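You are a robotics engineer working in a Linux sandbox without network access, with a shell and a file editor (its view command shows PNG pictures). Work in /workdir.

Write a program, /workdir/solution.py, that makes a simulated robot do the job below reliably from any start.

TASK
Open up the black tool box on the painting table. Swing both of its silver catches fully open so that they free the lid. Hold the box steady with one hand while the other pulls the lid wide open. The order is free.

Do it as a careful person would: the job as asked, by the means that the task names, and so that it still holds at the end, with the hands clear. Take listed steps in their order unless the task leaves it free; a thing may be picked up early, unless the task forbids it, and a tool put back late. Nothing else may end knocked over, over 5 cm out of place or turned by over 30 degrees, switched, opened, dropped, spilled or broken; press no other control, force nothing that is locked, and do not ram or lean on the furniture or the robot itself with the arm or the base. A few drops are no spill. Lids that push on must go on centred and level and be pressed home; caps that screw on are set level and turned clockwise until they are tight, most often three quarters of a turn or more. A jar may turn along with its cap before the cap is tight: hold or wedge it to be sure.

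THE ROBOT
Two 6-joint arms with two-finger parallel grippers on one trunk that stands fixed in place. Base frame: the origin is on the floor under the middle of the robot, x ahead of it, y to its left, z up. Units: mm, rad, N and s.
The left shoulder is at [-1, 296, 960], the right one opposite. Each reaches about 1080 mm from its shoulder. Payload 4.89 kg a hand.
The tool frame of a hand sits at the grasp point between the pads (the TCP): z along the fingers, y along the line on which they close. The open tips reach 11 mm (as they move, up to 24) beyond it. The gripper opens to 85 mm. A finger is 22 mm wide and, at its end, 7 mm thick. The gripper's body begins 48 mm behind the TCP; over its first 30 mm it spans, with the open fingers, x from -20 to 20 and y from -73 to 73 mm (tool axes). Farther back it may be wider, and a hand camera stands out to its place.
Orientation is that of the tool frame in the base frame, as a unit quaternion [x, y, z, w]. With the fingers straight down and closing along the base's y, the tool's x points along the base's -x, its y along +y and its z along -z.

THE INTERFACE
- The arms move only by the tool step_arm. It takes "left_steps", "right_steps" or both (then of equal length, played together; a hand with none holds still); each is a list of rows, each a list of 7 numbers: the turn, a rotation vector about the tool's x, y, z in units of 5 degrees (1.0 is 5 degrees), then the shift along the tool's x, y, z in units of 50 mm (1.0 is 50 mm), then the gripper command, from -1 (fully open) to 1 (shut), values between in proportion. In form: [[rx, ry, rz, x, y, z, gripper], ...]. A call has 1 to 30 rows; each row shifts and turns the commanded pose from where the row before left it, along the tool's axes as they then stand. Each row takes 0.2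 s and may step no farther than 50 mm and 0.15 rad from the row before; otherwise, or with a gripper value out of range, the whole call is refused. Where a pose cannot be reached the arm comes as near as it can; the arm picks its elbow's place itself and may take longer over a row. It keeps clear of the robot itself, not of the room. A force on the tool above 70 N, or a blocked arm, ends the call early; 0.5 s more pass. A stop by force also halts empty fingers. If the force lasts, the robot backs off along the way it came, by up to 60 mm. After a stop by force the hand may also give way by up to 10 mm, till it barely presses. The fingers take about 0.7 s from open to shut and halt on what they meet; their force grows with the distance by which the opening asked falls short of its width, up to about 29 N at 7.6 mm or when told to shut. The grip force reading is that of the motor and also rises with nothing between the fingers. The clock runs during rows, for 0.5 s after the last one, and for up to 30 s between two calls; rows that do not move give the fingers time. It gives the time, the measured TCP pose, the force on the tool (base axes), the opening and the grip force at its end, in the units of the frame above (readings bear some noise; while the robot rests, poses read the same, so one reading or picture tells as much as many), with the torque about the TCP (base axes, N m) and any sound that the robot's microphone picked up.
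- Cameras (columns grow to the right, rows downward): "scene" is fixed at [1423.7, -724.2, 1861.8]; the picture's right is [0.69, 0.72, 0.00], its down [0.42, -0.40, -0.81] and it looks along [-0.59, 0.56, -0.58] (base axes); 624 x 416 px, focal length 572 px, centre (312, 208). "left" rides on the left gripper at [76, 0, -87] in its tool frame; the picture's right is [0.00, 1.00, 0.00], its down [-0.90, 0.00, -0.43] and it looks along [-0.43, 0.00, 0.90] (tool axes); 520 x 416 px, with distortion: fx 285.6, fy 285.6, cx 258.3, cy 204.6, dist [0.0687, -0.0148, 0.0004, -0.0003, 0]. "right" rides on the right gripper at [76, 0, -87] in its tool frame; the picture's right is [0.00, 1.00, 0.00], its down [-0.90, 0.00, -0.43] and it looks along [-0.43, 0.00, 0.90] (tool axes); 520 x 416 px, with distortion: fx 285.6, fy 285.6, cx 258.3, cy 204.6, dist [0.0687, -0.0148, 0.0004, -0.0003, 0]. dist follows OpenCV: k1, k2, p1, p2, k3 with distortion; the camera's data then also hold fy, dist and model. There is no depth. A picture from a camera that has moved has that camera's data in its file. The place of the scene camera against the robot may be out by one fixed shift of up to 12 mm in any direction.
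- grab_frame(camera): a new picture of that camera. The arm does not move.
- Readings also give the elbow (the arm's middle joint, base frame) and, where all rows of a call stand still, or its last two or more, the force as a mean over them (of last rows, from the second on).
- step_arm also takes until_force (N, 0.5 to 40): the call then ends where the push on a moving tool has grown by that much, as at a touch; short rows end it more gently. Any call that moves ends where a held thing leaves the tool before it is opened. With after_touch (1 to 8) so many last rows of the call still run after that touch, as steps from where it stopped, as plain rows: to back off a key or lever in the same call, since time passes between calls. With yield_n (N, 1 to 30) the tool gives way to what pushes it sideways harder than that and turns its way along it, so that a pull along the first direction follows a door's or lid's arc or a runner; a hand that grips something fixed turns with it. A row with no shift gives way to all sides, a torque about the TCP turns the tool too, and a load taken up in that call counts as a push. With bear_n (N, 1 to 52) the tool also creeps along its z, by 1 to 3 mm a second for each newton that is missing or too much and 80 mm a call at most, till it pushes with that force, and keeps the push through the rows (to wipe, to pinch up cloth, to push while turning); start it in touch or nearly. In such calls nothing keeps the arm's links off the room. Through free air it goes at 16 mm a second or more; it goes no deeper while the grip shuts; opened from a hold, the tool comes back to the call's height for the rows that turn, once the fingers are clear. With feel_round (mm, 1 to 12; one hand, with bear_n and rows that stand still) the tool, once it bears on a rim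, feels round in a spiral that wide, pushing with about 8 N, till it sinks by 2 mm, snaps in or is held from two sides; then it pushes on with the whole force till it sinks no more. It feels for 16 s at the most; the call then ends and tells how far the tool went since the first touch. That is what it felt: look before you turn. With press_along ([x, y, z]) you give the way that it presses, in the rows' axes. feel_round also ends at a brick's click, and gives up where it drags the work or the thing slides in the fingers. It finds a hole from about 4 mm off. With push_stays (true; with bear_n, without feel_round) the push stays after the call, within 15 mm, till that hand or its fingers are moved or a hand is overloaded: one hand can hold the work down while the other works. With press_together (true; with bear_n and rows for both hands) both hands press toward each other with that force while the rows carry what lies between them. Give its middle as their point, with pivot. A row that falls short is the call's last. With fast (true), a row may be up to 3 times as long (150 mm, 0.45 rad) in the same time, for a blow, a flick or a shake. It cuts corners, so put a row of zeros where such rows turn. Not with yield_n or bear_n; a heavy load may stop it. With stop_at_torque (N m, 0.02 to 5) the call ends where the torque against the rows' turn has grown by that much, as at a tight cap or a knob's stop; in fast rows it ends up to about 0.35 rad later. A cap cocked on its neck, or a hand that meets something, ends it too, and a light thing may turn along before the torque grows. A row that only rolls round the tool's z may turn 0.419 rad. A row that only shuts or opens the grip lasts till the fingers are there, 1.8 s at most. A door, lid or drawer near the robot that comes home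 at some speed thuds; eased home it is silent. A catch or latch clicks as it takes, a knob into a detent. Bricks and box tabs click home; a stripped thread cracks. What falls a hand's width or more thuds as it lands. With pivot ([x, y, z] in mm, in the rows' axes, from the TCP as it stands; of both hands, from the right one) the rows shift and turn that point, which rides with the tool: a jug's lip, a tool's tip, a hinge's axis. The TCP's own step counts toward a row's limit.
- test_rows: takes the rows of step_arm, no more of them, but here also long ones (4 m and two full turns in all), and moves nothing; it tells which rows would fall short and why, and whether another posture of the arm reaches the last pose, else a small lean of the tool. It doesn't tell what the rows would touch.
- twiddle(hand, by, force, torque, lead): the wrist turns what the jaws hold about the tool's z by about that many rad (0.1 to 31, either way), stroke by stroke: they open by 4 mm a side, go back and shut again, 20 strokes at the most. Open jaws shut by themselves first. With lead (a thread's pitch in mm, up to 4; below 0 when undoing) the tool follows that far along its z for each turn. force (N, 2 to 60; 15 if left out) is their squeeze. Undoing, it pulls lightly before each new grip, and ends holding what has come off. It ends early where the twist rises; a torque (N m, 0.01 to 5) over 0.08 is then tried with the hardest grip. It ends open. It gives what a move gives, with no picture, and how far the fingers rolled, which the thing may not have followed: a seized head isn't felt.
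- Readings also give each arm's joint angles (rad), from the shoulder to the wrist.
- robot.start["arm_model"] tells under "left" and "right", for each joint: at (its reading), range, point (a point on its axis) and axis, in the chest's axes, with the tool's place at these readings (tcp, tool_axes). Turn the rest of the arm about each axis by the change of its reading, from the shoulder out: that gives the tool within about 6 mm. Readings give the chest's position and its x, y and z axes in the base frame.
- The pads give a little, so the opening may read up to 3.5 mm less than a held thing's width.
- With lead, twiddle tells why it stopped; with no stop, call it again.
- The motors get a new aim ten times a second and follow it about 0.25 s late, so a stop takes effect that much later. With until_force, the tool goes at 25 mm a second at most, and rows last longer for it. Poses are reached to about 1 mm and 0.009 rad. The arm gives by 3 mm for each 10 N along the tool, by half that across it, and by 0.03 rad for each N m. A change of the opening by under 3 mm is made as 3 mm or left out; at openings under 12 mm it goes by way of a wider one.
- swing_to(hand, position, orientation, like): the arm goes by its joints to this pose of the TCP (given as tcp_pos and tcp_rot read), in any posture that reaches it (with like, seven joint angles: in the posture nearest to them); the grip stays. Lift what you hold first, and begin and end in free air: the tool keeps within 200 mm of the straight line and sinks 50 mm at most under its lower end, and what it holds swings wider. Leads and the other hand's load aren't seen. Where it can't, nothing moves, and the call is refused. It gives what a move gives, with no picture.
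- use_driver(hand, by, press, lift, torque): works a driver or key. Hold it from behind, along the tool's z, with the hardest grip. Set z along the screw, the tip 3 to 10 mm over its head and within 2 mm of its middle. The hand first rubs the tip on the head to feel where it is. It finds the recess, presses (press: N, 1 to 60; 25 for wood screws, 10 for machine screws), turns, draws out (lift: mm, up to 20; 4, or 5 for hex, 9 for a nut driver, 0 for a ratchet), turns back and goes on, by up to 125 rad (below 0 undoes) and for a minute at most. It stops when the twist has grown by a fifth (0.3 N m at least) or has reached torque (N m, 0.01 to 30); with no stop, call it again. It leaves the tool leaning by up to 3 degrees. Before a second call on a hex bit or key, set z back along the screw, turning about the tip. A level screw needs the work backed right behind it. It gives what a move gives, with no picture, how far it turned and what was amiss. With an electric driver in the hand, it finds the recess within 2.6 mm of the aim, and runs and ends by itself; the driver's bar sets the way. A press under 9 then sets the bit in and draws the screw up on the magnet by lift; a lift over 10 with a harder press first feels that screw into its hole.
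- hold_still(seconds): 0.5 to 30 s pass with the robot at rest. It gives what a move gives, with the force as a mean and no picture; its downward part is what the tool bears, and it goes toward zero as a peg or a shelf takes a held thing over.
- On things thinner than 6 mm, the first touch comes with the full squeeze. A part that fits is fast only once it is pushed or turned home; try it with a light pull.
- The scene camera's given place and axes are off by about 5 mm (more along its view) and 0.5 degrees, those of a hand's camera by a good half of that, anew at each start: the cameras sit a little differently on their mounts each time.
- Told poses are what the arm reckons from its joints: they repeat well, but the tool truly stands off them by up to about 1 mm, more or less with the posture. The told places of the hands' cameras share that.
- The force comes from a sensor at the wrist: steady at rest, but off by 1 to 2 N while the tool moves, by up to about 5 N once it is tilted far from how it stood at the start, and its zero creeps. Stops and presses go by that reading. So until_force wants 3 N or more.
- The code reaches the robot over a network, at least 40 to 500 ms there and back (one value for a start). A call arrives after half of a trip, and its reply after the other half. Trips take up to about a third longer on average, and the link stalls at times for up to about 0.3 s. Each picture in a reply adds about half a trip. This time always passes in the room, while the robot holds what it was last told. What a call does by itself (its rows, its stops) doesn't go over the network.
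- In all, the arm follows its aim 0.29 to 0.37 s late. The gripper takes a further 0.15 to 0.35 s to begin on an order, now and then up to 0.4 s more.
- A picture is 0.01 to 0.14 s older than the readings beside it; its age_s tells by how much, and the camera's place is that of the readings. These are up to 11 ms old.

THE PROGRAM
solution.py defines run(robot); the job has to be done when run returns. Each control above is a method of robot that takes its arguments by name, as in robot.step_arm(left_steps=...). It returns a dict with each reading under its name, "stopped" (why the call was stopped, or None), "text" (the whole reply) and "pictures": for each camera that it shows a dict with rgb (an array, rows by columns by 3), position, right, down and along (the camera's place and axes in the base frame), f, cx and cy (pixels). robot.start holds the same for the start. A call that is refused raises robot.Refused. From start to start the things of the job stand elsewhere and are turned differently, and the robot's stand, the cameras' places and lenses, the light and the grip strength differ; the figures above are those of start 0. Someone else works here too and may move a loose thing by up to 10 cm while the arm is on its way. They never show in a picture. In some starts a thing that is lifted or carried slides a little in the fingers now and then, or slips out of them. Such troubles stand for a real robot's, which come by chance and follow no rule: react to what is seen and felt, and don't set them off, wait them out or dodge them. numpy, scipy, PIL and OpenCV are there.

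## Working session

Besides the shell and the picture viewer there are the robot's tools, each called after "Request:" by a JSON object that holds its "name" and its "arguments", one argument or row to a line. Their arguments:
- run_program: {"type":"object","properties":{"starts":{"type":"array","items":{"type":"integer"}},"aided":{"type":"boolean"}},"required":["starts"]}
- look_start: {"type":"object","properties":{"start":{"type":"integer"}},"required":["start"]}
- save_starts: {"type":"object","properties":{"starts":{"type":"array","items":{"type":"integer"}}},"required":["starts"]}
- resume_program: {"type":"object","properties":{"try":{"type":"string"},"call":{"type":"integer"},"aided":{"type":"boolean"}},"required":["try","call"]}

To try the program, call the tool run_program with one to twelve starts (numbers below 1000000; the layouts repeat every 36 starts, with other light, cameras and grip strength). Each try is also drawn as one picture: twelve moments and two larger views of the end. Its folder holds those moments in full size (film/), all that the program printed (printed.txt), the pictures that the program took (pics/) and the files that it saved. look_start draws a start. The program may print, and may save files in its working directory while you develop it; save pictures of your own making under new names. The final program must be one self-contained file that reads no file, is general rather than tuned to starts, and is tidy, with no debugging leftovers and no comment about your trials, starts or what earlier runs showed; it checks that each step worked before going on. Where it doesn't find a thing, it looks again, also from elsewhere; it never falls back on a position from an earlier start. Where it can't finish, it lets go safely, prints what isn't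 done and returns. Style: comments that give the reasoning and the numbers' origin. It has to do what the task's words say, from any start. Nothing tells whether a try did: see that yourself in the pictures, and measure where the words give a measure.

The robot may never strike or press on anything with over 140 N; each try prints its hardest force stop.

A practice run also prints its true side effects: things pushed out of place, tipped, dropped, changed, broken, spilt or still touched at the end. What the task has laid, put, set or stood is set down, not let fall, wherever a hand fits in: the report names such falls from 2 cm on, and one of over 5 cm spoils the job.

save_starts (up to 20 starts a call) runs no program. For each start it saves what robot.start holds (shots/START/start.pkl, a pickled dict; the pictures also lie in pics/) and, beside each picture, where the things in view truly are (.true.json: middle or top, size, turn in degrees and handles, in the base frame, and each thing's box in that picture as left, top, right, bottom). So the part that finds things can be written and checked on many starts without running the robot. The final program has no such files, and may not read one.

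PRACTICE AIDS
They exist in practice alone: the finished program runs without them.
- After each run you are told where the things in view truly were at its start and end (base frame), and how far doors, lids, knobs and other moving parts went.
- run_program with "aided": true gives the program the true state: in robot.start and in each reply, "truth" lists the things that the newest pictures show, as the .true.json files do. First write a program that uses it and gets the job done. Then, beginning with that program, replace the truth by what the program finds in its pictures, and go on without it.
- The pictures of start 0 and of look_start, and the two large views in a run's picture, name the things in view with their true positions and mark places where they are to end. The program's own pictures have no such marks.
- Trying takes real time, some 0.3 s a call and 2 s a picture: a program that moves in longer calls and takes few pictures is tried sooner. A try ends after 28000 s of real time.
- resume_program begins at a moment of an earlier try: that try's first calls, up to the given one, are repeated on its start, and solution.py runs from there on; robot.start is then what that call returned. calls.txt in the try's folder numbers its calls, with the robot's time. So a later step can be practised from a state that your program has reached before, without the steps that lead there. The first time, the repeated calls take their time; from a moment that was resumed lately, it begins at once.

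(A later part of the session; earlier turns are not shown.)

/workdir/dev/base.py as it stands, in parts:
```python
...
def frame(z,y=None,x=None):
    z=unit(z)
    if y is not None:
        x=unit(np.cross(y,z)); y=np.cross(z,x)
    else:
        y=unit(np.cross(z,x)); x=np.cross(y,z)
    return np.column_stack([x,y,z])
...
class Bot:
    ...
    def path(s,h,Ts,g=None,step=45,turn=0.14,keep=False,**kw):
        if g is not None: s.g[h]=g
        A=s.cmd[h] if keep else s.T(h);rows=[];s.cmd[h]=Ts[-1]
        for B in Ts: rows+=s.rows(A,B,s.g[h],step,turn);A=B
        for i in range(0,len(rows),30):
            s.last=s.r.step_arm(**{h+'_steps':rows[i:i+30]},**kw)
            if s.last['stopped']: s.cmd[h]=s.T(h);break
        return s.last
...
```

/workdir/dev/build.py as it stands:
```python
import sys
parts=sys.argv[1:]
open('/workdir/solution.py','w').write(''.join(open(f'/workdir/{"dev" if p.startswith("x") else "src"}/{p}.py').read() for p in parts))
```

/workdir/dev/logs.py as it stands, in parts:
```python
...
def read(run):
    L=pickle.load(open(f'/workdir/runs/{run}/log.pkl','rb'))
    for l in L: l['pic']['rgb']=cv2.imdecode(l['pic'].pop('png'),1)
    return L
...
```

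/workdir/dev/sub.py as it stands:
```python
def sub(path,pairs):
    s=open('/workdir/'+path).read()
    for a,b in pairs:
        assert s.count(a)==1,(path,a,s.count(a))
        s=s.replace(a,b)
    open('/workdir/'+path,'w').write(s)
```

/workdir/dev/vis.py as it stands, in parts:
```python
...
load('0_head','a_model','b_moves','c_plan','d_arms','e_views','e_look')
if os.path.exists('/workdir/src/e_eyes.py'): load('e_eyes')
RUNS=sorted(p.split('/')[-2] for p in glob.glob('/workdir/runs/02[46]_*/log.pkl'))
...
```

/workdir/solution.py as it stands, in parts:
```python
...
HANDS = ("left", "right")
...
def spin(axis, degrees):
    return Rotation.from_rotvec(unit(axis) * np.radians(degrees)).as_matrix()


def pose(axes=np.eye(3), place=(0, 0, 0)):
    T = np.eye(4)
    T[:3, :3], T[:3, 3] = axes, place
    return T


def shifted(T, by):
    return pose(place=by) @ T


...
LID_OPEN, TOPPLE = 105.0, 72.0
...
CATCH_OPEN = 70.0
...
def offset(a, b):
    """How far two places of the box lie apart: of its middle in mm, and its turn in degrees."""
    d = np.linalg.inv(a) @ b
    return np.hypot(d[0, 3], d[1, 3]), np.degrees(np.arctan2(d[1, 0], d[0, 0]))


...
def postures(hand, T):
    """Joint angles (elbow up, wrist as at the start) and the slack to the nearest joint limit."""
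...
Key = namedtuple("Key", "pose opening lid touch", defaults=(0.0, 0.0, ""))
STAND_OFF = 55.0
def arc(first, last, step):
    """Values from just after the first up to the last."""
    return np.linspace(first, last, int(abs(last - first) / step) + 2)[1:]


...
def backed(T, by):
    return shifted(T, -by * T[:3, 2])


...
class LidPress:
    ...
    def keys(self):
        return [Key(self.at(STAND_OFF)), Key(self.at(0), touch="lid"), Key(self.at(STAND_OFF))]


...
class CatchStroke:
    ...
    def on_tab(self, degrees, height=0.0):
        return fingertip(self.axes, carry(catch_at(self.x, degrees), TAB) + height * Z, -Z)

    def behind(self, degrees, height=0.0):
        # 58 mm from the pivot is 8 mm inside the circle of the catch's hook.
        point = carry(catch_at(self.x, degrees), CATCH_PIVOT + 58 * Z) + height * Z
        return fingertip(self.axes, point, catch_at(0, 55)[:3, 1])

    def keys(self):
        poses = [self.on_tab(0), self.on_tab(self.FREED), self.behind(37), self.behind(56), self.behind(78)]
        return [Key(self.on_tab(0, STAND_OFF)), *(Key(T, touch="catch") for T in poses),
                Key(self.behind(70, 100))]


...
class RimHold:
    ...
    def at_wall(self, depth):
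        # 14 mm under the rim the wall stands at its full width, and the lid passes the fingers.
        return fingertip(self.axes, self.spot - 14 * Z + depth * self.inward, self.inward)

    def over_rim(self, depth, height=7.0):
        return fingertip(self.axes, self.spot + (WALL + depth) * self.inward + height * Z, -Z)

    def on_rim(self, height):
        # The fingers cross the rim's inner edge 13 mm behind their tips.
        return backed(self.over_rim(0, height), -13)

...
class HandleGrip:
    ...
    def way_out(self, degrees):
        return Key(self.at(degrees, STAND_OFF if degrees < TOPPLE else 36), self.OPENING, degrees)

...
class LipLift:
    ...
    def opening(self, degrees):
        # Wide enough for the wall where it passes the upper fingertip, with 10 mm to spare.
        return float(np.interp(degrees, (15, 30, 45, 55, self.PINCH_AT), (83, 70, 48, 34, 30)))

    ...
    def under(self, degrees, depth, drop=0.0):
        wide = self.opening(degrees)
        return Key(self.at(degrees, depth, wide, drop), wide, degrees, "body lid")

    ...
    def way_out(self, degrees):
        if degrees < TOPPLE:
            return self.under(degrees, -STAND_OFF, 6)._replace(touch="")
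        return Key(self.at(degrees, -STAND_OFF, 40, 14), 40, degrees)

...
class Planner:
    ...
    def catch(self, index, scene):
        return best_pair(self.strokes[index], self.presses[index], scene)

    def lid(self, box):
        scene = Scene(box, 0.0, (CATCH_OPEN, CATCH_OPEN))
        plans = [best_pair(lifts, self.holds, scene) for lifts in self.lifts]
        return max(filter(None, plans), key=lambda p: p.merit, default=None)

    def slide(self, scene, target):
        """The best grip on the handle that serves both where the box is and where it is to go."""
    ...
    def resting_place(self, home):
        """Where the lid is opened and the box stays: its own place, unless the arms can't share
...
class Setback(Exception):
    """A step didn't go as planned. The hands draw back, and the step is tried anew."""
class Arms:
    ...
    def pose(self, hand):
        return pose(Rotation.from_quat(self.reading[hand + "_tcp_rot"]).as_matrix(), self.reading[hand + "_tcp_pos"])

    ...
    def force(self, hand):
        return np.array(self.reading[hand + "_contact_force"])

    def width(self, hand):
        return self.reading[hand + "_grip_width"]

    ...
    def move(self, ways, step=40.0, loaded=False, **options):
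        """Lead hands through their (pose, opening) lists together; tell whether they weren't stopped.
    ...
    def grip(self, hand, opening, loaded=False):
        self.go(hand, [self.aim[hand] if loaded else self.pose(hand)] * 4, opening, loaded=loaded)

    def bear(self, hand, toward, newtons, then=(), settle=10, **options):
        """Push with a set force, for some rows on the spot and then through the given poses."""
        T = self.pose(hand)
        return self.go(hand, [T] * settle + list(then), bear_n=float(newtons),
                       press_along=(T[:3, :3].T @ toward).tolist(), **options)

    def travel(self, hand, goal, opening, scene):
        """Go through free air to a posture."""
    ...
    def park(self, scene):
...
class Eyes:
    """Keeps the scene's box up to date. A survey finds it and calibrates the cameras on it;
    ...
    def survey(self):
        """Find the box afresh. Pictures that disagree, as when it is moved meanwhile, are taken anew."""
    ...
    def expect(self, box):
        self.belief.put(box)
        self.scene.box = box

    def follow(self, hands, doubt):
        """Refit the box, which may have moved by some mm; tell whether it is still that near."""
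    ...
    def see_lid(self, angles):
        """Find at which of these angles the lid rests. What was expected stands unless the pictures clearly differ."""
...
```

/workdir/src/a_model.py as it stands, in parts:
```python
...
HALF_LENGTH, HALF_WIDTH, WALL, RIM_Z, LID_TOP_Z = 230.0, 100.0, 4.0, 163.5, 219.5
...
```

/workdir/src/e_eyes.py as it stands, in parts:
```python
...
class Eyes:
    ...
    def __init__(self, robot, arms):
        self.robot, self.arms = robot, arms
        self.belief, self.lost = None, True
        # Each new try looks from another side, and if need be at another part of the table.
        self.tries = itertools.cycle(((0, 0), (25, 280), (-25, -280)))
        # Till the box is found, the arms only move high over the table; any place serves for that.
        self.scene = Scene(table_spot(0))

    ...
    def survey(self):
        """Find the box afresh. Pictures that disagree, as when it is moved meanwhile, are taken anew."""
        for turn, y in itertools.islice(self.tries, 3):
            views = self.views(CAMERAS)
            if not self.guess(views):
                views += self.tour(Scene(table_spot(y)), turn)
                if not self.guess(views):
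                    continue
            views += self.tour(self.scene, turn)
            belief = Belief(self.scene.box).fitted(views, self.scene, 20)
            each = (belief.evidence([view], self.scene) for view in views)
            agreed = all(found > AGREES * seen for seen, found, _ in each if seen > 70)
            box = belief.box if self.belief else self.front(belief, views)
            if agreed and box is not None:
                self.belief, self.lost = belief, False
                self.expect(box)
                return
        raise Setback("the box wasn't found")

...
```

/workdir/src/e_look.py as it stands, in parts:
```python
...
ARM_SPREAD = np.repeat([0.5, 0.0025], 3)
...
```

```bash
cd /workdir && cat > src/f_job.py <<'EOF'


# --------------------------------------------------------------------------------------
# The job.
# --------------------------------------------------------------------------------------
# Enough for each of the three steps to go wrong more than twice.
MOST_SETBACKS = 8


class Job:
    def __init__(self, robot):
        self.arms, self.planner = Arms(robot), Planner()
        self.eyes = Eyes(robot, self.arms)
        self.scene = self.eyes.scene
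        # Where the box belongs; it may be slid away from there for a step, but has to come back.
        self.home = None
        # Whether a shift of the box would be the hands' own doing.
        self.touched = False
        # What takes the hands off the box again, last entry first.
        self.exits = []
        # While a hand has the lid: its keys from where it took the lid to wide open.
        self.trail = []

    # ---- What all steps share ----

    def go(self, hand, poses, **options):
        """Move through poses that are given in the box's frame."""
        return self.arms.go(hand, [self.scene.box @ T for T in poses], **options)

    def approach(self, hand, target, what):
        """Go near the box, through what should be free air."""
        # The force reading may be off by 5 N, so 8 N is a sure touch.
        if not self.go(hand, [target], step=5, until_force=8.0):
            raise Setback(f"the {hand} hand met something on its way to {what}")

    def height_over(self, hand, target):
        return self.arms.pose(hand)[2, 3] - (self.scene.box @ target)[2, 3]

    def holds(self, hand, how):
        return how.HELD[0] < self.arms.width(hand) < how.HELD[1]

    def find_box(self):
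        before = self.eyes.belief.box if self.eyes.belief else None
        self.eyes.survey()
        if before is None:
            self.home = self.scene.box
        elif not self.touched:
            # Someone else has moved the box, and its place with it.
            self.home = self.scene.box @ np.linalg.inv(before) @ self.home

    def look(self, hands):
        # The hands' work shifts the box by up to 5 mm.
        if not self.eyes.follow(hands, 5):
            raise Setback("the box isn't where it was")

    def take_up(self, *options):
        """Bring the hands to where they wait, and see that the box is still where it was."""
        for option in options:
            self.arms.travel(option.hand, option.q[0], option.how.keys()[0].opening, self.scene)
        self.touched = False
        self.look(HANDS)
        self.touched = True

    def draw_back(self):
        while self.exits:
            self.exits.pop()()
        self.arms.park(self.scene)

    def take_handle(self, hand, how):
        self.approach(hand, how.at(self.scene.lid, 3), "the handle")
        self.go(hand, [how.at(self.scene.lid)], step=2, loaded=True)
        self.arms.grip(hand, 0, loaded=True)
        if not self.holds(hand, how):
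            raise Setback("the jaws missed the handle")

    def let_go(self, hand, way_out):
        self.arms.grip(hand, way_out.opening)
        self.go(hand, [way_out.pose], step=10)

    # ---- Bringing the box within reach ----

    def slide_box(self, target):
        """Slide the shut box over the table by its handle."""
        option = target is not None and self.planner.slide(self.scene, target)
        if not option:
            raise Setback("the box is out of reach")
        hand, how = option.hand, option.how
        self.take_up(option)
        self.exits.append(lambda: self.let_go(hand, how.way_out(0)))
        self.take_handle(hand, how)
        box = self.scene.box
        shift, turn = (target - box)[:3, 3], offset(box, target)[1]
        shares, stroke = arc(0, 1, 0.1), 0
        if abs(turn) > 2:
            # Turning the box on the spot takes 1 N m, which pries the jaws open. While it slides,
            # it turns easily. So it is walked to and fro, 2 degrees a stroke, and then once more.
            shares, stroke = np.minimum(np.arange(1, 2 * int(abs(turn) / 4) + 5) * 2 / abs(turn), 1), 24
        way = [shifted(box, s * shift - stroke * (1 - i % 2) * X) @ pose(spin(Z, s * turn)) @ how.at(0)
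               for i, s in enumerate(shares)]
        arrived = self.arms.go(hand, way, step=8, loaded=True)
        self.eyes.expect(target if arrived else self.arms.pose(hand) @ np.linalg.inv(how.at(0)))
        self.draw_back()
        # The box lags in the jaws, by up to 15 mm at its ends.
        if not self.eyes.follow(HANDS, 15):
            self.find_box()

    def arrange(self, plan, place):
        """A plan for a step. Without one, the box is slid first, and again if it lagged in the jaws."""
        for _ in range(3):
            found = plan()
            if found:
                return found
            self.slide_box(place())
        raise Setback("the box can't be brought within reach")

    # ---- The catches ----

    def press_lid(self, hand, press):
        """Hold the box down, with twice the force that a catch takes."""
        self.exits.append(lambda: self.go(hand, [press.at(STAND_OFF + 12)], step=15))
        self.approach(hand, press.at(7), "the lid")
        self.arms.bear(hand, -Z, 42, push_stays=True)
        if abs(self.height_over(hand, press.at(0))) > 8:
            raise Setback("the holding hand didn't find the lid")

    def snap_catch(self, hand, stroke):
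        """Drag the catch off its keeper and on, till there is room for the fingertips behind it."""
        def drag(first, last, newtons):
            way = [(stroke.on_tab(a) - stroke.on_tab(first))[:3, 3] for a in arc(first, last, 3)]
            poses = [shifted(self.arms.pose(hand), self.scene.box[:3, :3] @ by) for by in way]
            self.arms.bear(hand, -Z, newtons, then=poses, settle=2)

        # The catch snaps at 10 to 20 N, and the pads' friction is 0.57.
        for newtons in (26, 38, 50):
            self.approach(hand, stroke.on_tab(0, 7), "the catch")
            if self.go(hand, [stroke.on_tab(0, -7)], step=3, until_force=4.0):
                # No tab is in the way: the catch has come off its keeper already.
                return
            self.arms.bear(hand, -Z, newtons)
            before = self.arms.force(hand)
            drag(0, stroke.SNAPPED, newtons)
            # Pads that slip on a catch that still holds are held back by their friction.
            if (self.arms.force(hand) - before) @ self.scene.box[:3, 1] > -0.2 * newtons:
                drag(stroke.SNAPPED, stroke.FREED, 14)
                return
            self.arms.go(hand, [shifted(self.arms.pose(hand), 30 * Z)], step=12)
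        raise Setback("the catch didn't come off its keeper")

    def rise_from_catch(self, hand, stroke):
        """Go straight up to over the tab's height, so that the tips don't draw the catch shut again."""
        height = self.height_over(hand, stroke.on_tab(0, 22))
        self.arms.go(hand, [shifted(self.arms.pose(hand), -height * Z)], step=12)

    def push_catch(self, hand, stroke):
        """Push the freed catch down from behind; tell whether its stop was felt."""
        self.go(hand, [stroke.behind(37, 30)], step=12)
        self.approach(hand, stroke.behind(37), "the back of the catch")
        self.go(hand, [stroke.behind(a) for a in arc(37, 62, 3)])
        self.arms.bear(hand, -Z, 16)
        # On the back of a catch that lies on its stop, the tips stand at 75 degrees. Tips that
        # have missed it sink on by 30 mm, and on one that is still shut they stay as much higher.
        height = self.height_over(hand, stroke.behind(75))
        self.go(hand, [stroke.behind(50, 5)], step=8)
        return -12 < height < 9

    def place_for_catches(self):
        return self.planner.place_for_catches(self.scene, self.planner.resting_place(self.home))

    def open_catch(self, index):
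        plan = self.arrange(lambda: self.planner.catch(index, self.scene), self.place_for_catches)
        hand, stroke = plan.worker.hand, plan.worker.how
        self.take_up(plan.holder, plan.worker)
        self.press_lid(plan.holder.hand, plan.holder.how)
        self.look([hand])
        self.exits.append(lambda: self.go(hand, [stroke.behind(45, 90)], step=15))
        try:
            self.snap_catch(hand, stroke)
        finally:
            self.rise_from_catch(hand, stroke)
        on_stop = self.push_catch(hand, stroke)
        self.draw_back()
        if not on_stop:
            raise Setback("the catch's stop wasn't felt where it should be")
        self.scene.catches = tuple(CATCH_OPEN if i == index else a for i, a in enumerate(self.scene.catches))

    # ---- The lid ----

    def plan_lid(self):
        """A plan for the lid with the box where it stands, if that is near enough to its place."""
        shift, turn = offset(self.home, self.scene.box)
        # Of the 5 cm and 30 degrees that are allowed, a fifth is kept for the work on the lid.
        return self.planner.lid(self.scene.box) if shift < 40 and abs(turn) < 24 else None

    def lead(self, hand, keys, **options):
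        """Lead the hand that has the lid through keys."""
        way = [(self.scene.box @ k.pose, k.opening) for k in keys]
        return self.arms.move({hand: way}, loaded=True, **options)

    def take_lid(self, hand, lift, legs):
        """Get hold of the lid, at the angle at which it rests."""
        degrees = self.scene.lid
        if isinstance(lift, LipLift):
            # The finger comes in 6 mm under the lip, twice the error of the box's place.
            seated = lift.under(degrees, lift.SEATED, 6)
            self.approach(hand, lift.under(degrees, -6, 6).pose, "the lip")
            self.go(hand, [seated.pose], step=3)
        else:
            seated = Key(lift.at(degrees), 0, degrees)
            self.take_handle(hand, lift)
        self.trail = [seated, *(k for k in itertools.chain(*legs) if k.lid > degrees)]

    def leave_lid(self, hand, lift, angles):
        """Break off: lower the lid if the hand may still have it, let go, and see where it rests."""
        trail, self.trail = self.trail, []
        if trail:
            local = np.linalg.inv(self.scene.box) @ self.arms.pose(hand)
            at = int(np.argmin([np.linalg.norm((k.pose - local)[:3, 3]) for k in trail]))
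            if self.arms.opening[hand] or self.holds(hand, lift):
                # The lid weighs up to 10 N on the hand; a greater change means that it is down.
                self.lead(hand, trail[at::-1], until_force=15.0)
            elif trail[at].lid > TOPPLE:
                # The lid falls open, so the hand keeps ahead of it.
                self.go(hand, [k.pose for k in trail[at:]], opening=lift.way_out(LID_OPEN).opening)
                self.scene.lid = LID_OPEN
        self.arms.grip(hand, lift.way_out(self.scene.lid).opening)
        self.arms.go(hand, [backed(self.arms.pose(hand), STAND_OFF)], step=10)
        self.eyes.see_lid(angles)

    def lift_ajar(self, plan, keys):
        """Raise the lid a little, with the holding hand braced against a wall."""
        hand, lift, other, hold = plan.worker.hand, plan.worker.how, plan.holder.hand, plan.holder.how
        by_lip = isinstance(lift, LipLift)
        self.exits.append(lambda: self.go(other, [hold.at_wall(-STAND_OFF)], step=10))
        # Unless it is gripped by the handle, the box slides at 3 N, too little to be felt for sure.
        # So the brace stays on it by a slight way of its own, and a finger under the lip goes along.
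        self.approach(other, hold.at_wall(-7), "the wall")
        self.go(other, [hold.at_wall(3 if by_lip else 8)], step=2, until_force=4.0)
        depth = (np.linalg.inv(self.scene.box) @ self.arms.aim[other] - hold.at_wall(0))[:3, 3] @ hold.inward
        depths = depth + np.linspace(0.5, 2.5, len(keys))
        boxes = [self.scene.box @ pose(place=by_lip * d * hold.inward) for d in depths]
        went = self.arms.move({hand: [(box @ k.pose, k.opening) for box, k in zip(boxes, keys)],
                               other: [(self.scene.box @ hold.at_wall(d), 0) for d in depths]}, loaded=True)
        self.eyes.expect(boxes[-1])
        if not (went and (by_lip or self.holds(hand, lift))):
            raise Setback("the lid didn't rise")

    def hold_rim(self, hand, hold):
        """Go from the wall in under the lid, and bear down. A lid that hadn't risen would be in the way."""
        self.go(hand, [hold.at_wall(-14), hold.over_rim(-18)], step=8, loaded=True)
        self.exits[-1] = lambda: self.go(hand, [hold.over_rim(-STAND_OFF)], step=8)
        self.approach(hand, hold.over_rim(0), "the rim")
        self.exits.append(lambda: self.go(hand, [hold.on_rim(7), hold.over_rim(0)], step=8))
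        self.go(hand, [hold.on_rim(7)], step=4)
        # That is twice the pull on the lid. The rim meets the fingers where they are 4 mm thicker.
        self.arms.bear(hand, -Z, 20, push_stays=True)
        if not -8 < self.height_over(hand, hold.on_rim(0)) < 12:
            raise Setback("the holding hand didn't find the rim")

    def swing_lid(self, hand, lift, legs):
        """Lead the lid from ajar to wide open, and let go of it."""
        to_go = legs[1:]
        for retries in (2, 1, 0):
            if all(self.lead(hand, keys) and self.holds(hand, lift) for keys in to_go):
                self.scene.lid, self.trail = LID_OPEN, []
                self.let_go(hand, lift.way_out(LID_OPEN))
                return
            if not retries:
                raise Setback("the lid stuck or slipped")
            # A lid that comes down rests on the holding fingers, 4 to 18 degrees open. They would
            # drag the box if they drew back now, so they stay, and the lid is taken anew from there.
            self.leave_lid(hand, lift, (*range(4, 19), LID_OPEN))
            if self.scene.lid == LID_OPEN:
                return
            waiting = lift.way_out(self.scene.lid)
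            posture = postures(hand, self.scene.box @ waiting.pose)[0][0]
            self.arms.travel(hand, posture, waiting.opening, self.scene)
            self.take_lid(hand, lift, legs)
            to_go = [k for k in legs[0] + legs[1] if k.lid > self.scene.lid], legs[2]

    def open_lid(self):
        plan = self.arrange(self.plan_lid, lambda: self.planner.resting_place(self.home))
        hand, lift, other, hold = plan.worker.hand, plan.worker.how, plan.holder.hand, plan.holder.how
        # Under the lid's weight the arm gives, so it aims 2 degrees higher than the holder needs.
        legs, at_rest = lift.legs(hold.ajar + 2), (0.0, LID_OPEN)
        self.take_up(plan.holder, plan.worker)
        self.exits.append(lambda: self.leave_lid(hand, lift, at_rest))
        self.take_lid(hand, lift, legs)
        self.lift_ajar(plan, legs[0])
        self.hold_rim(other, hold)
        self.swing_lid(hand, lift, legs)
        self.exits = [lambda: self.go(other, [hold.on_rim(18), hold.keys()[-1].pose], step=10)]
        self.draw_back()
        self.eyes.see_lid(at_rest)
        if self.scene.lid != LID_OPEN:
            raise Setback("the lid didn't stay open")

    def undone(self):
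        """The steps that are left, by name."""
        steps = {f"opening the {side} catch": functools.partial(self.open_catch, index)
                 for index, side in enumerate(("right", "left")) if self.scene.catches[index] != CATCH_OPEN}
        return steps if self.scene.lid == LID_OPEN else {**steps, "opening the lid": self.open_lid}


def run(robot):
    job, setbacks = Job(robot), 0
    # Every round begins by getting the hands clear, and the last two rounds do nothing else.
    while setbacks < MOST_SETBACKS + 2:
        try:
            job.draw_back()
            if not job.undone() or setbacks >= MOST_SETBACKS:
                break
            if job.eyes.lost:
                job.find_box()
            step, *_ = job.undone().values()
            step()
        except (Setback, robot.Refused) as setback:
            print("Setback:", setback)
            job.eyes.lost, setbacks = True, setbacks + 1
    print("Not done: " + ", ".join(job.undone()) if job.undone() else "The catches and the lid are open.")
EOF
cat > dev/final.sh <<'EOF'
python3 /workdir/dev/build.py 0_head a_model b_moves c_plan d_arms e_look e_eyes f_job
EOF
sh dev/final.sh; awk 'length>110{print FNR": "length": "$0}' solution.py; wc solution.py
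cat > dev/lint.py <<'EOF'
import ast,builtins,re,symtable
s=open('/workdir/solution.py').read(); t=ast.parse(s)
import collections
names=collections.Counter(re.findall(r'[A-Za-z_]\w*',re.sub(r'#.*','',s)))
defs=set()
for n in ast.walk(t):
    if isinstance(n,(ast.FunctionDef,ast.ClassDef)): defs.add(n.name)
    if isinstance(n,ast.Name) and isinstance(n.ctx,ast.Store): defs.add(n.id)
    if isinstance(n,ast.alias): defs.add(n.asname or n.name)
    if isinstance(n,ast.Attribute) and isinstance(n.ctx,ast.Store): defs.add(n.attr)
print('used once:',[d for d in defs if names[d]<2])
top=symtable.symtable(s,'s','exec'); G={x.get_name() for x in top.get_symbols() if x.is_assigned() or x.is_imported() or x.is_namespace()}
def walk(tb):
    for x in tb.get_symbols():
        if x.is_global() and x.get_name() not in G and not hasattr(builtins,x.get_name()): print('undefined',x.get_name(),tb.get_name())
        if tb.get_type()=='function' and x.is_local() and not x.is_referenced() and x.get_name() not in ('_','self','cls','.0') and not any(x.get_name() in [y.get_name() for y in c.get_symbols()] for c in tb.get_children()): print('unused',x.get_name(),tb.get_name())
    for c in tb.get_children(): walk(c)
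walk(top)
EOF
python3 dev/lint.py; grep -n -i -E "start|trial|\btry\b|tries|\brun" solution.py | grep -E "#|\"\"\""
```

```text
1019: 111:         spread = np.r_[doubt, doubt, doubt / HALF_LENGTH, np.zeros(n - 3), np.tile(ARM_SPREAD, len(new.views))]
 1554 10364 78499 solution.py
used once: ['run']
unused x variants
unused x variants
unused name gripper_gaps
unused radii options
unused rough best_pair
unused line route
unused scene lid
unused there slide
unused loaded move
unused corner __init__
unused arms __init__
unused radii viewpoints
unused parked viewpoints
unused shift slide_box
unused stroke slide_box
unused local leave_lid
160:# The arms. Link lengths and joint ranges are those of robot.start["arm_model"]; the left
636:    """Postures that lead from start to goal, clear of everything and of the other arm's balls."""
1144:        # Each new try looks from another side, and if need be at another part of the table.
```

```bash
cd /workdir && python3 - <<'EOF'
import sys; sys.path.insert(0,'/workdir/dev')
from sub import sub
sub('src/f_job.py',[
('''        self.look(HANDS)
        self.touched = True
''','''        self.look(HANDS)
'''),
('''        self.take_handle(hand, how)
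        box = self.scene.box
''','''        self.take_handle(hand, how)
        self.touched, box = True, self.scene.box
'''),
('''        self.look([hand])
        self.exits''','''        self.look([hand])
        self.touched = True
        self.exits'''),
('''        self.take_lid(hand, lift, legs)
        self.lift_ajar''','''        self.take_lid(hand, lift, legs)
        self.touched = True
        self.lift_ajar'''),
])
sub('src/e_look.py',[('''        spread = np.r_[doubt, doubt, doubt / HALF_LENGTH, np.zeros(n - 3), np.tile(ARM_SPREAD, len(new.views))]
        covariance = np.diag(spread ** 2)
''','''        moved = np.r_[doubt, doubt, doubt / HALF_LENGTH, np.zeros(n - 3)]
        covariance = np.diag(np.r_[moved, np.tile(ARM_SPREAD, len(new.views))] ** 2)
''')])
sub('src/e_eyes.py',[('# Each new try looks from another side','# Each new search looks from another side'),('self.tries = ','self.searches = '),('islice(self.tries,','islice(self.searches,')])
EOF
python3 dev/build.py 0_head a_model b_moves c_plan d_arms e_look e_eyes f_job x_dbg && python3 -c "import solution"
```

```text
(no output)
```

Request:
{"name": "run_program", "arguments": {
  "starts": [180,181,182,191,193,194,199,211,183,184,185,187]
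}}

```text
start 180: the program ran to its end; ended at 350 s after 128 calls; force stops 0; side effects: none; picture: runs/031_start180/film.png
truly, at the start (base frame, mm): left tool box catch middle [956.0, -172.0, 1046.0], turned to 0.0 degrees (shut 0.0, open 70.0); right tool box catch middle [971.0, 85.0, 1046.0], turned to 0.0 degrees (shut 0.0, open 70.0); tool box middle [851.0, -37.0, 961.0], turned 87.0 degrees; tool box lid middle [854.0, -37.0, 1086.0], turned to -0.0 degrees (shut 0.0, open 105.0)
truly, at the end (base frame, mm): left tool box catch middle [983.0, -175.0, 1014.0], turned to 70.0 degrees (shut 0.0, open 70.0); right tool box catch middle [997.0, 83.0, 1014.0], turned to 70.0 degrees (shut 0.0, open 70.0); tool box middle [847.0, -38.0, 962.0], turned 87.0 degrees; tool box lid middle [672.0, -28.0, 1139.0], turned to 105.0 degrees (shut 0.0, open 105.0)
truly, parts that move: left tool box catch turns from 0 (shut) to 70 (open) degrees: 0 at the start, 0 to 70 on the way, 70 at the end; right tool box catch turns from 0 (shut) to 70 (open) degrees: 0 at the start, 0 to 70 on the way, 70 at the end; tool box lid turns from 0 (shut) to 105 (open) degrees: -0 at the start, -0 to 105 on the way, 105 at the end; hot-air gun switch turns from 0 (shut) to 50 (open) degrees: -0 at the start, -0 to -0 on the way, -0 at the end
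The catches and the lid are open.

start 181: the program ran to its end; ended at 360 s after 128 calls; force stops 0; side effects: none; picture: runs/031_start181/film.png
truly, at the start (base frame, mm): left tool box catch middle [951.0, -313.0, 1046.0], turned to 0.0 degrees (shut 0.0, open 70.0); right tool box catch middle [973.0, -56.0, 1046.0], turned to 0.0 degrees (shut 0.0, open 70.0); tool box middle [850.0, -175.0, 961.0], turned 85.0 degrees; tool box lid middle [853.0, -175.0, 1086.0], turned to -0.0 degrees (shut 0.0, open 105.0)
truly, at the end (base frame, mm): left tool box catch middle [977.0, -317.0, 1014.0], turned to 70.0 degrees (shut 0.0, open 70.0); right tool box catch middle [1000.0, -61.0, 1014.0], turned to 70.0 degrees (shut 0.0, open 70.0); tool box middle [846.0, -177.0, 962.0], turned 85.0 degrees; tool box lid middle [671.0, -161.0, 1139.0], turned to 105.0 degrees (shut 0.0, open 105.0)
truly, parts that move: left tool box catch turns from 0 (shut) to 70 (open) degrees: 0 at the start, 0 to 70 on the way, 70 at the end; right tool box catch turns from 0 (shut) to 70 (open) degrees: 0 at the start, 0 to 70 on the way, 70 at the end; tool box lid turns from 0 (shut) to 105 (open) degrees: -0 at the start, -0 to 105 on the way, 105 at the end
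The catches and the lid are open.

start 182: the program ran to its end; ended at 323 s after 126 calls; force stops 0; side effects: none; picture: runs/031_start182/film.png
truly, at the start (base frame, mm): left tool box catch middle [966.0, -40.0, 1046.0], turned to 0.0 degrees (shut 0.0, open 70.0); right tool box catch middle [792.0, 150.0, 1046.0], turned to 0.0 degrees (shut 0.0, open 70.0); tool box middle [796.0, -21.0, 961.0], turned 132.0 degrees; tool box lid middle [798.0, -19.0, 1086.0], turned to -0.0 degrees (shut 0.0, open 105.0)
truly, at the end (base frame, mm): left tool box catch middle [988.0, -20.0, 1014.0], turned to 70.0 degrees (shut 0.0, open 70.0); right tool box catch middle [816.0, 171.0, 1014.0], turned to 70.0 degrees (shut 0.0, open 70.0); tool box middle [795.0, -20.0, 962.0], turned 132.0 degrees; tool box lid middle [666.0, -138.0, 1139.0], turned to 105.0 degrees (shut 0.0, open 105.0)
truly, parts that move: left tool box catch turns from 0 (shut) to 70 (open) degrees: 0 at the start, 0 to 70 on the way, 70 at the end; right tool box catch turns from 0 (shut) to 70 (open) degrees: 0 at the start, 0 to 70 on the way, 70 at the end; tool box lid turns from 0 (shut) to 105 (open) degrees: -0 at the start, -0 to 105 on the way, 105 at the end
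The catches and the lid are open.

start 191: the program ran to its end; ended at 314 s after 127 calls; force stops 0; side effects: none; picture: runs/031_start191/film.png
truly, at the start (base frame, mm): left tool box catch middle [745.0, -64.0, 1046.0], turned to 0.0 degrees (shut 0.0, open 70.0); right tool box catch middle [992.0, 10.0, 1046.0], turned to 0.0 degrees (shut 0.0, open 70.0); tool box middle [836.0, 81.0, 961.0], turned 17.0 degrees; tool box lid middle [837.0, 78.0, 1086.0], turned to -0.0 degrees (shut 0.0, open 105.0)
truly, at the end (base frame, mm): left tool box catch middle [752.0, -94.0, 1014.0], turned to 70.0 degrees (shut 0.0, open 70.0); right tool box catch middle [998.0, -18.0, 1014.0], turned to 70.0 degrees (shut 0.0, open 70.0); tool box middle [833.0, 81.0, 962.0], turned 17.0 degrees; tool box lid middle [781.0, 248.0, 1139.0], turned to 105.0 degrees (shut 0.0, open 105.0)
truly, parts that move: left tool box catch turns from 0 (shut) to 70 (open) degrees: 0 at the start, 0 to 70 on the way, 70 at the end; right tool box catch turns from 0 (shut) to 70 (open) degrees: 0 at the start, 0 to 70 on the way, 70 at the end; tool box lid turns from 0 (shut) to 105 (open) degrees: -0 at the start, -0 to 105 on the way, 105 at the end; hot-air gun switch turns from 0 (shut) to 50 (open) degrees: -0 at the start, -0 to -0 on the way, -0 at the end
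The catches and the lid are open.

start 193: the program ran to its end; ended at 334 s after 127 calls; force stops 0; side effects: none; picture: runs/031_start193/film.png
truly, at the start (base frame, mm): left tool box catch middle [983.0, -23.0, 1046.0], turned to 0.0 degrees (shut 0.0, open 70.0); right tool box catch middle [835.0, 188.0, 1046.0], turned to 0.0 degrees (shut 0.0, open 70.0); tool box middle [817.0, 18.0, 961.0], turned 125.0 degrees; tool box lid middle [820.0, 20.0, 1086.0], turned to -0.0 degrees (shut 0.0, open 105.0)
truly, at the end (base frame, mm): left tool box catch middle [1005.0, 37.0, 1014.0], turned to 70.0 degrees (shut 0.0, open 70.0); right tool box catch middle [812.0, 207.0, 1014.0], turned to 70.0 degrees (shut 0.0, open 70.0); tool box middle [814.0, 15.0, 962.0], turned 138.0 degrees; tool box lid middle [698.0, -116.0, 1139.0], turned to 105.0 degrees (shut 0.0, open 105.0)
truly, parts that move: left tool box catch turns from 0 (shut) to 70 (open) degrees: 0 at the start, 0 to 70 on the way, 70 at the end; right tool box catch turns from 0 (shut) to 70 (open) degrees: 0 at the start, 0 to 70 on the way, 70 at the end; tool box lid turns from 0 (shut) to 105 (open) degrees: -0 at the start, -0 to 105 on the way, 105 at the end
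The catches and the lid are open.

start 194: the program ran to its end; ended at 312 s after 124 calls; force stops 0; side effects: none; picture: runs/031_start194/film.png
truly, at the start (base frame, mm): left tool box catch middle [909.0, -55.0, 1046.0], turned to 0.0 degrees (shut 0.0, open 70.0); right tool box catch middle [894.0, 202.0, 1046.0], turned to 0.0 degrees (shut 0.0, open 70.0); tool box middle [789.0, 67.0, 961.0], turned 93.0 degrees; tool box lid middle [792.0, 67.0, 1086.0], turned to -0.0 degrees (shut 0.0, open 105.0)
truly, at the end (base frame, mm): left tool box catch middle [938.0, -54.0, 1014.0], turned to 70.0 degrees (shut 0.0, open 70.0); right tool box catch middle [923.0, 203.0, 1014.0], turned to 70.0 degrees (shut 0.0, open 70.0); tool box middle [787.0, 67.0, 962.0], turned 93.0 degrees; tool box lid middle [613.0, 57.0, 1139.0], turned to 105.0 degrees (shut 0.0, open 105.0)
truly, parts that move: left tool box catch turns from 0 (shut) to 70 (open) degrees: 0 at the start, 0 to 70 on the way, 70 at the end; right tool box catch turns from 0 (shut) to 70 (open) degrees: 0 at the start, 0 to 70 on the way, 70 at the end; tool box lid turns from 0 (shut) to 105 (open) degrees: -0 at the start, -0 to 105 on the way, 105 at the end
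The catches and the lid are open.

start 199: the program ran to its end; ended at 722 s after 235 calls; force stops 0; side effects: toolbox was pushed out of place; picture: runs/031_start199/film.png
truly, at the start (base frame, mm): left tool box catch middle [939.0, 2.0, 1046.0], turned to 0.0 degrees (shut 0.0, open 70.0); right tool box catch middle [1045.0, 237.0, 1046.0], turned to 0.0 degrees (shut 0.0, open 70.0); tool box middle [889.0, 166.0, 961.0], turned 66.0 degrees; tool box lid middle [892.0, 164.0, 1086.0], turned to -0.0 degrees (shut 0.0, open 105.0)
truly, at the end (base frame, mm): left tool box catch middle [716.0, 2.0, 1046.0], turned to 0.0 degrees (shut 0.0, open 70.0); right tool box catch middle [852.0, 220.0, 1046.0], turned to 0.0 degrees (shut 0.0, open 70.0); tool box middle [688.0, 170.0, 962.0], turned 58.0 degrees; tool box lid middle [691.0, 169.0, 1086.0], turned to -0.0 degrees (shut 0.0, open 105.0)
truly, parts that move: left tool box catch turns from 0 (shut) to 70 (open) degrees: 0 at the start, 0 to 0 on the way, 0 at the end; right tool box catch turns from 0 (shut) to 70 (open) degrees: 0 at the start, 0 to 0 on the way, 0 at the end; tool box lid turns from 0 (shut) to 105 (open) degrees: -0 at the start, -0 to -0 on the way, -0 at the end
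Setback: the box isn't where it was
Setback: the box isn't where it was
Setback: the box isn't where it was
Setback: the box isn't where it was
Setback: the box isn't where it was
Setback: the box isn't where it was
Setback: the box isn't where it was
Setback: the box isn't where it was
Not done: opening the right catch, opening the left catch, opening the lid

start 211: the program ran to its end; ended at 349 s after 128 calls; force stops 0; side effects: none; picture: runs/031_start211/film.png
truly, at the start (base frame, mm): left tool box catch middle [1022.0, -202.0, 1046.0], turned to 0.0 degrees (shut 0.0, open 70.0); right tool box catch middle [866.0, 4.0, 1046.0], turned to 0.0 degrees (shut 0.0, open 70.0); tool box middle [854.0, -167.0, 961.0], turned 127.0 degrees; tool box lid middle [857.0, -165.0, 1086.0], turned to -0.0 degrees (shut 0.0, open 105.0)
truly, at the end (base frame, mm): left tool box catch middle [1042.0, -177.0, 1014.0], turned to 70.0 degrees (shut 0.0, open 70.0); right tool box catch middle [884.0, 26.0, 1014.0], turned to 70.0 degrees (shut 0.0, open 70.0); tool box middle [850.0, -164.0, 962.0], turned 128.0 degrees; tool box lid middle [712.0, -272.0, 1139.0], turned to 105.0 degrees (shut 0.0, open 105.0)
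truly, parts that move: left tool box catch turns from 0 (shut) to 70 (open) degrees: 0 at the start, 0 to 70 on the way, 70 at the end; right tool box catch turns from 0 (shut) to 70 (open) degrees: 0 at the start, 0 to 70 on the way, 70 at the end; tool box lid turns from 0 (shut) to 105 (open) degrees: -0 at the start, -0 to 105 on the way, 105 at the end
The catches and the lid are open.

start 183: the program ran to its end; ended at 253 s after 93 calls; force stops 0; side effects: none; picture: runs/031_start183/film.png
truly, at the start (base frame, mm): left tool box catch middle [696.0, 250.0, 1046.0], turned to 0.0 degrees (shut 0.0, open 70.0); right tool box catch middle [817.0, 23.0, 1046.0], turned to 0.0 degrees (shut 0.0, open 70.0); tool box middle [856.0, 190.0, 961.0], turned -62.0 degrees; tool box lid middle [853.0, 188.0, 1086.0], turned to -0.0 degrees (shut 0.0, open 105.0)
truly, at the end (base frame, mm): left tool box catch middle [671.0, 236.0, 1014.0], turned to 70.0 degrees (shut 0.0, open 70.0); right tool box catch middle [794.0, 10.0, 1014.0], turned to 70.0 degrees (shut 0.0, open 70.0); tool box middle [858.0, 192.0, 962.0], turned -61.0 degrees; tool box lid middle [1012.0, 275.0, 1139.0], turned to 105.0 degrees (shut 0.0, open 105.0)
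truly, parts that move: left tool box catch turns from 0 (shut) to 70 (open) degrees: 0 at the start, 0 to 70 on the way, 70 at the end; right tool box catch turns from 0 (shut) to 70 (open) degrees: 0 at the start, 0 to 70 on the way, 70 at the end; tool box lid turns from 0 (shut) to 105 (open) degrees: -0 at the start, -0 to 105 on the way, 105 at the end; hot-air gun switch turns from 0 (shut) to 50 (open) degrees: -0 at the start, -0 to -0 on the way, -0 at the end
The catches and the lid are open.

start 184: the program ran to its end; ended at 259 s after 99 calls; force stops 0; side effects: none; picture: runs/031_start184/film.png
truly, at the start (base frame, mm): left tool box catch middle [891.0, 83.0, 1046.0], turned to 0.0 degrees (shut 0.0, open 70.0); right tool box catch middle [633.0, 78.0, 1046.0], turned to 0.0 degrees (shut 0.0, open 70.0); tool box middle [764.0, -32.0, 961.0], turned -179.0 degrees; tool box lid middle [764.0, -29.0, 1086.0], turned to -0.0 degrees (shut 0.0, open 105.0)
truly, at the end (base frame, mm): left tool box catch middle [891.0, 114.0, 1014.0], turned to 70.0 degrees (shut 0.0, open 70.0); right tool box catch middle [634.0, 108.0, 1014.0], turned to 70.0 degrees (shut 0.0, open 70.0); tool box middle [766.0, -32.0, 962.0], turned -179.0 degrees; tool box lid middle [770.0, -207.0, 1139.0], turned to 105.0 degrees (shut 0.0, open 105.0)
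truly, parts that move: left tool box catch turns from 0 (shut) to 70 (open) degrees: 0 at the start, 0 to 70 on the way, 70 at the end; right tool box catch turns from 0 (shut) to 70 (open) degrees: 0 at the start, 0 to 70 on the way, 70 at the end; tool box lid turns from 0 (shut) to 105 (open) degrees: -0 at the start, -0 to 105 on the way, 105 at the end
The catches and the lid are open.

start 185: the program ran to its end; ended at 283 s after 110 calls; force stops 0; side effects: none; picture: runs/031_start185/film.png
truly, at the start (base frame, mm): left tool box catch middle [905.0, 295.0, 1046.0], turned to 0.0 degrees (shut 0.0, open 70.0); right tool box catch middle [662.0, 381.0, 1046.0], turned to 0.0 degrees (shut 0.0, open 70.0); tool box middle [746.0, 232.0, 961.0], turned 160.0 degrees; tool box lid middle [747.0, 235.0, 1086.0], turned to -0.0 degrees (shut 0.0, open 105.0)
truly, at the end (base frame, mm): left tool box catch middle [901.0, 341.0, 1014.0], turned to 70.0 degrees (shut 0.0, open 70.0); right tool box catch middle [650.0, 398.0, 1014.0], turned to 70.0 degrees (shut 0.0, open 70.0); tool box middle [744.0, 230.0, 962.0], turned 167.0 degrees; tool box lid middle [706.0, 59.0, 1139.0], turned to 105.0 degrees (shut 0.0, open 105.0)
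truly, parts that move: left tool box catch turns from 0 (shut) to 70 (open) degrees: 0 at the start, 0 to 70 on the way, 70 at the end; right tool box catch turns from 0 (shut) to 70 (open) degrees: 0 at the start, 0 to 70 on the way, 70 at the end; tool box lid turns from 0 (shut) to 105 (open) degrees: -0 at the start, -0 to 105 on the way, 105 at the end; hot-air gun switch turns from 0 (shut) to 50 (open) degrees: -0 at the start, -0 to -0 on the way, -0 at the end
The catches and the lid are open.

start 187: the program ran to its end; ended at 274 s after 92 calls; force stops 0; side effects: none; picture: runs/031_start187/film.png
truly, at the start (base frame, mm): left tool box catch middle [859.0, 163.0, 1046.0], turned to 0.0 degrees (shut 0.0, open 70.0); right tool box catch middle [718.0, -53.0, 1046.0], turned to 0.0 degrees (shut 0.0, open 70.0); tool box middle [883.0, -6.0, 961.0], turned -123.0 degrees; tool box lid middle [880.0, -4.0, 1086.0], turned to -0.0 degrees (shut 0.0, open 105.0)
truly, at the end (base frame, mm): left tool box catch middle [839.0, 177.0, 1014.0], turned to 70.0 degrees (shut 0.0, open 70.0); right tool box catch middle [696.0, -37.0, 1014.0], turned to 70.0 degrees (shut 0.0, open 70.0); tool box middle [887.0, -10.0, 962.0], turned -124.0 degrees; tool box lid middle [1032.0, -107.0, 1139.0], turned to 105.0 degrees (shut 0.0, open 105.0)
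truly, parts that move: left tool box catch turns from 0 (shut) to 70 (open) degrees: 0 at the start, 0 to 70 on the way, 70 at the end; right tool box catch turns from 0 (shut) to 70 (open) degrees: 0 at the start, 0 to 70 on the way, 70 at the end; tool box lid turns from 0 (shut) to 105 (open) degrees: -0 at the start, -0 to 105 on the way, 105 at the end
The catches and the lid are open.
```

View /workdir/runs/031_start199/film.png

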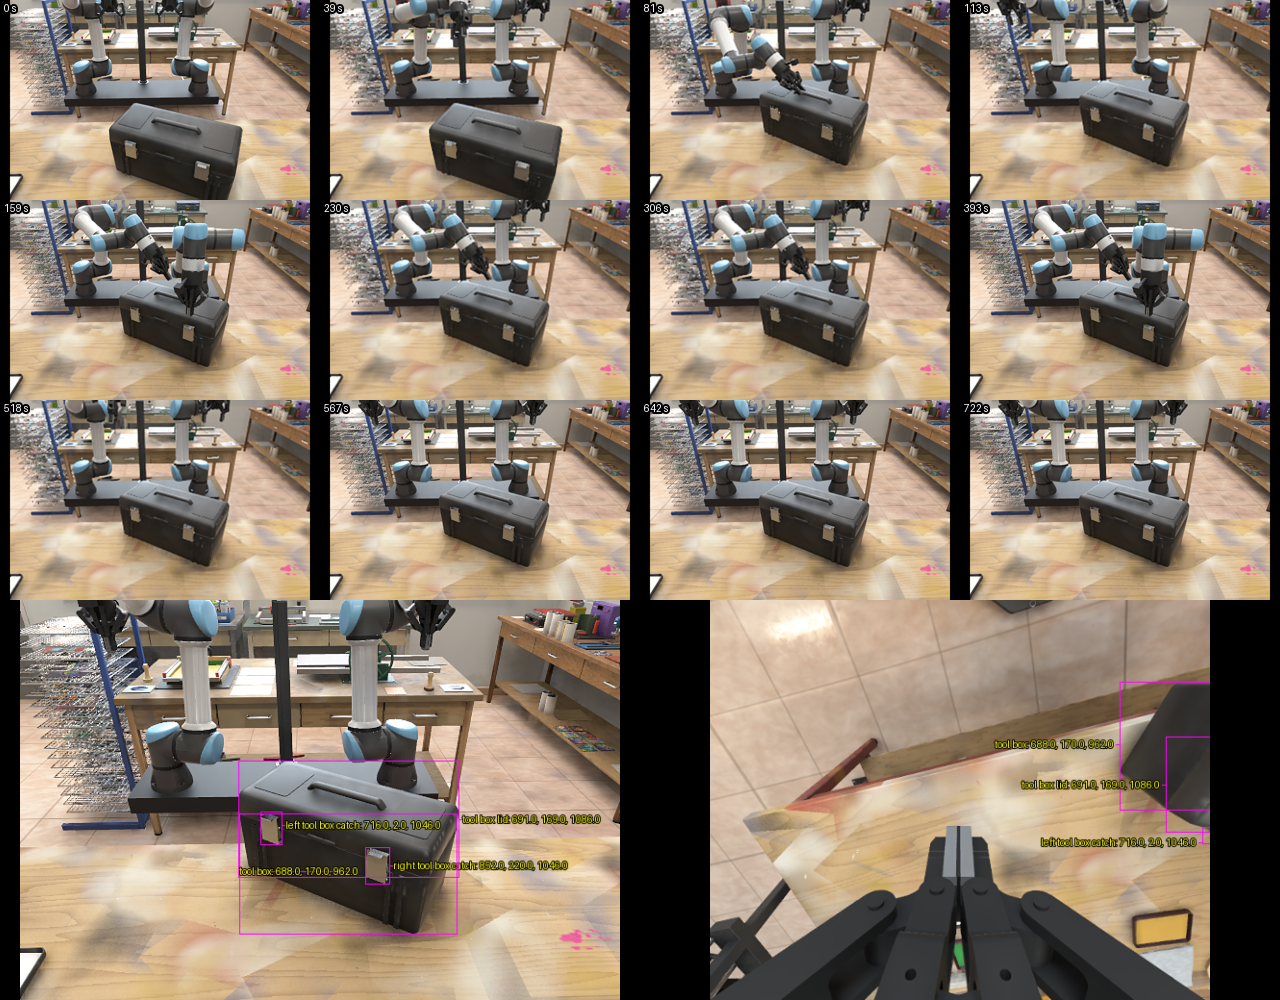

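```bash
cd /workdir && ls runs/031_start199/pics | grep png | head -60 | tr '\n' ' '; sed -n 1,75p runs/031_start199/calls.txt | tr '\n' ';'
```

```text
000_left.png 000_right.png 000_scene.png 004_scene.png 005_left.png 006_right.png 009_left.png 013_left.png 019_right.png 023_right.png 029_scene.png 030_left.png 031_right.png 045_scene.png 046_left.png 047_right.png 048_scene.png 049_left.png 050_right.png 053_left.png 057_left.png 063_right.png 067_right.png 074_scene.png 075_left.png 076_right.png 081_scene.png 082_left.png 083_right.png 085_left.png 089_left.png 094_right.png 098_right.png 104_scene.png 105_left.png 106_right.png 111_scene.png 112_left.png 113_right.png 115_left.png 119_left.png 124_right.png 127_right.png 133_scene.png 134_left.png 135_right.png 139_scene.png 140_left.png 141_right.png 143_left.png 146_left.png 151_right.png 155_right.png 161_scene.png 162_left.png 163_right.png 167_scene.png 168_left.png 169_right.png 171_left.png 1 6.2 s step_arm;2 9.6 s step_arm;3 9.8 s grab_frame;4 10.2 s grab_frame;5 10.6 s grab_frame;6 15.7 s step_arm;7 15.9 s grab_frame;8 23.0 s step_arm;9 25.6 s step_arm;10 25.8 s grab_frame;11 31.7 s step_arm;12 38.7 s step_arm;13 40.2 s step_arm;14 40.5 s grab_frame;15 47.5 s step_arm;16 50.2 s step_arm;17 50.5 s grab_frame;18 55.3 s step_arm;19 63.9 s step_arm;20 66.0 s step_arm;21 66.2 s grab_frame;22 66.5 s grab_frame;23 67.0 s grab_frame;24 70.2 s step_arm;25 71.5 s step_arm;26 73.9 s step_arm;27 80.8 s step_arm;28 82.9 s step_arm;29 85.9 s step_arm;30 88.0 s step_arm;31 95.0 s step_arm;32 97.7 s step_arm;33 97.9 s grab_frame;34 98.2 s grab_frame;35 98.6 s grab_frame;36 99.5 s grab_frame;37 99.8 s grab_frame;38 100.1 s grab_frame;39 105.3 s step_arm;40 105.5 s grab_frame;41 112.6 s step_arm;42 114.9 s step_arm;43 115.2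 s grab_frame;44 122.3 s step_arm;45 124.0 s step_arm;46 130.0 s step_arm;47 130.2 s grab_frame;48 137.3 s step_arm;49 139.6 s step_arm;50 139.8 s grab_frame;51 144.0 s step_arm;52 149.5 s step_arm;53 156.5 s step_arm;54 158.5 s step_arm;55 158.7 s grab_frame;56 159.1 s grab_frame;57 159.4 s grab_frame;58 165.4 s step_arm;59 172.3 s step_arm;60 174.4 s step_arm;61 174.6 s grab_frame;62 174.9 s grab_frame;63 175.3 s grab_frame;64 179.9 s step_arm;65 180.1 s grab_frame;66 187.1 s step_arm;67 189.3 s step_arm;68 189.5 s grab_frame;69 195.6 s step_arm;70 202.6 s step_arm;71 206.9 s step_arm;72 207.2 s grab_frame;73 214.2 s step_arm;74 218.9 s step_arm;75 219.2 s grab_frame;
```

```bash
cd /workdir && echo "
MOST_SETBACKS=2" > dev/x_short.py && python3 dev/build.py 0_head a_model b_moves c_plan d_arms e_look e_eyes f_job x_dbg x_log x_short && python3 -c "import solution"; cat dev/util.py
```

```text
import pickle,json,sys,time,glob
import numpy as np,cv2
np.set_printoptions(precision=1,suppress=True,linewidth=170)
def load(*parts):
    g=sys._getframe(1).f_globals
    for p in parts: exec(compile(open(f'/workdir/src/{p}.py').read(),p,'exec'),g)
def true_xyh(truth):
    T={t['name']:t for t in truth}
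    b=T['tool box']; l=T['tool box lid']; a=np.radians(b['yaw']-90)
    c=np.array(b['centre'][:2],float)
    if 'right tool box catch' in T and 'left tool box catch' in T:
        r,le=np.array(T['right tool box catch']['pivot']),np.array(T['left tool box catch']['pivot']);d=r-le;e=(r+le)/2-l['pivot']
        a=np.angle(complex(d[0],d[1])*-1j+complex(e[0],e[1]));v=np.array([np.cos(a),np.sin(a)])
        c=(c+(r+le)[:2]-209*v+np.array(l['pivot'][:2])+106*v)/4
    return c[0],c[1],np.degrees(a)-90
def layout(s): return true_xyh(json.load(open(f'/workdir/shots/{s}/pics/000_scene.true.json'))['things'])
def start(s): return pickle.load(open(f'/workdir/shots/{s}/start.pkl','rb'))
```

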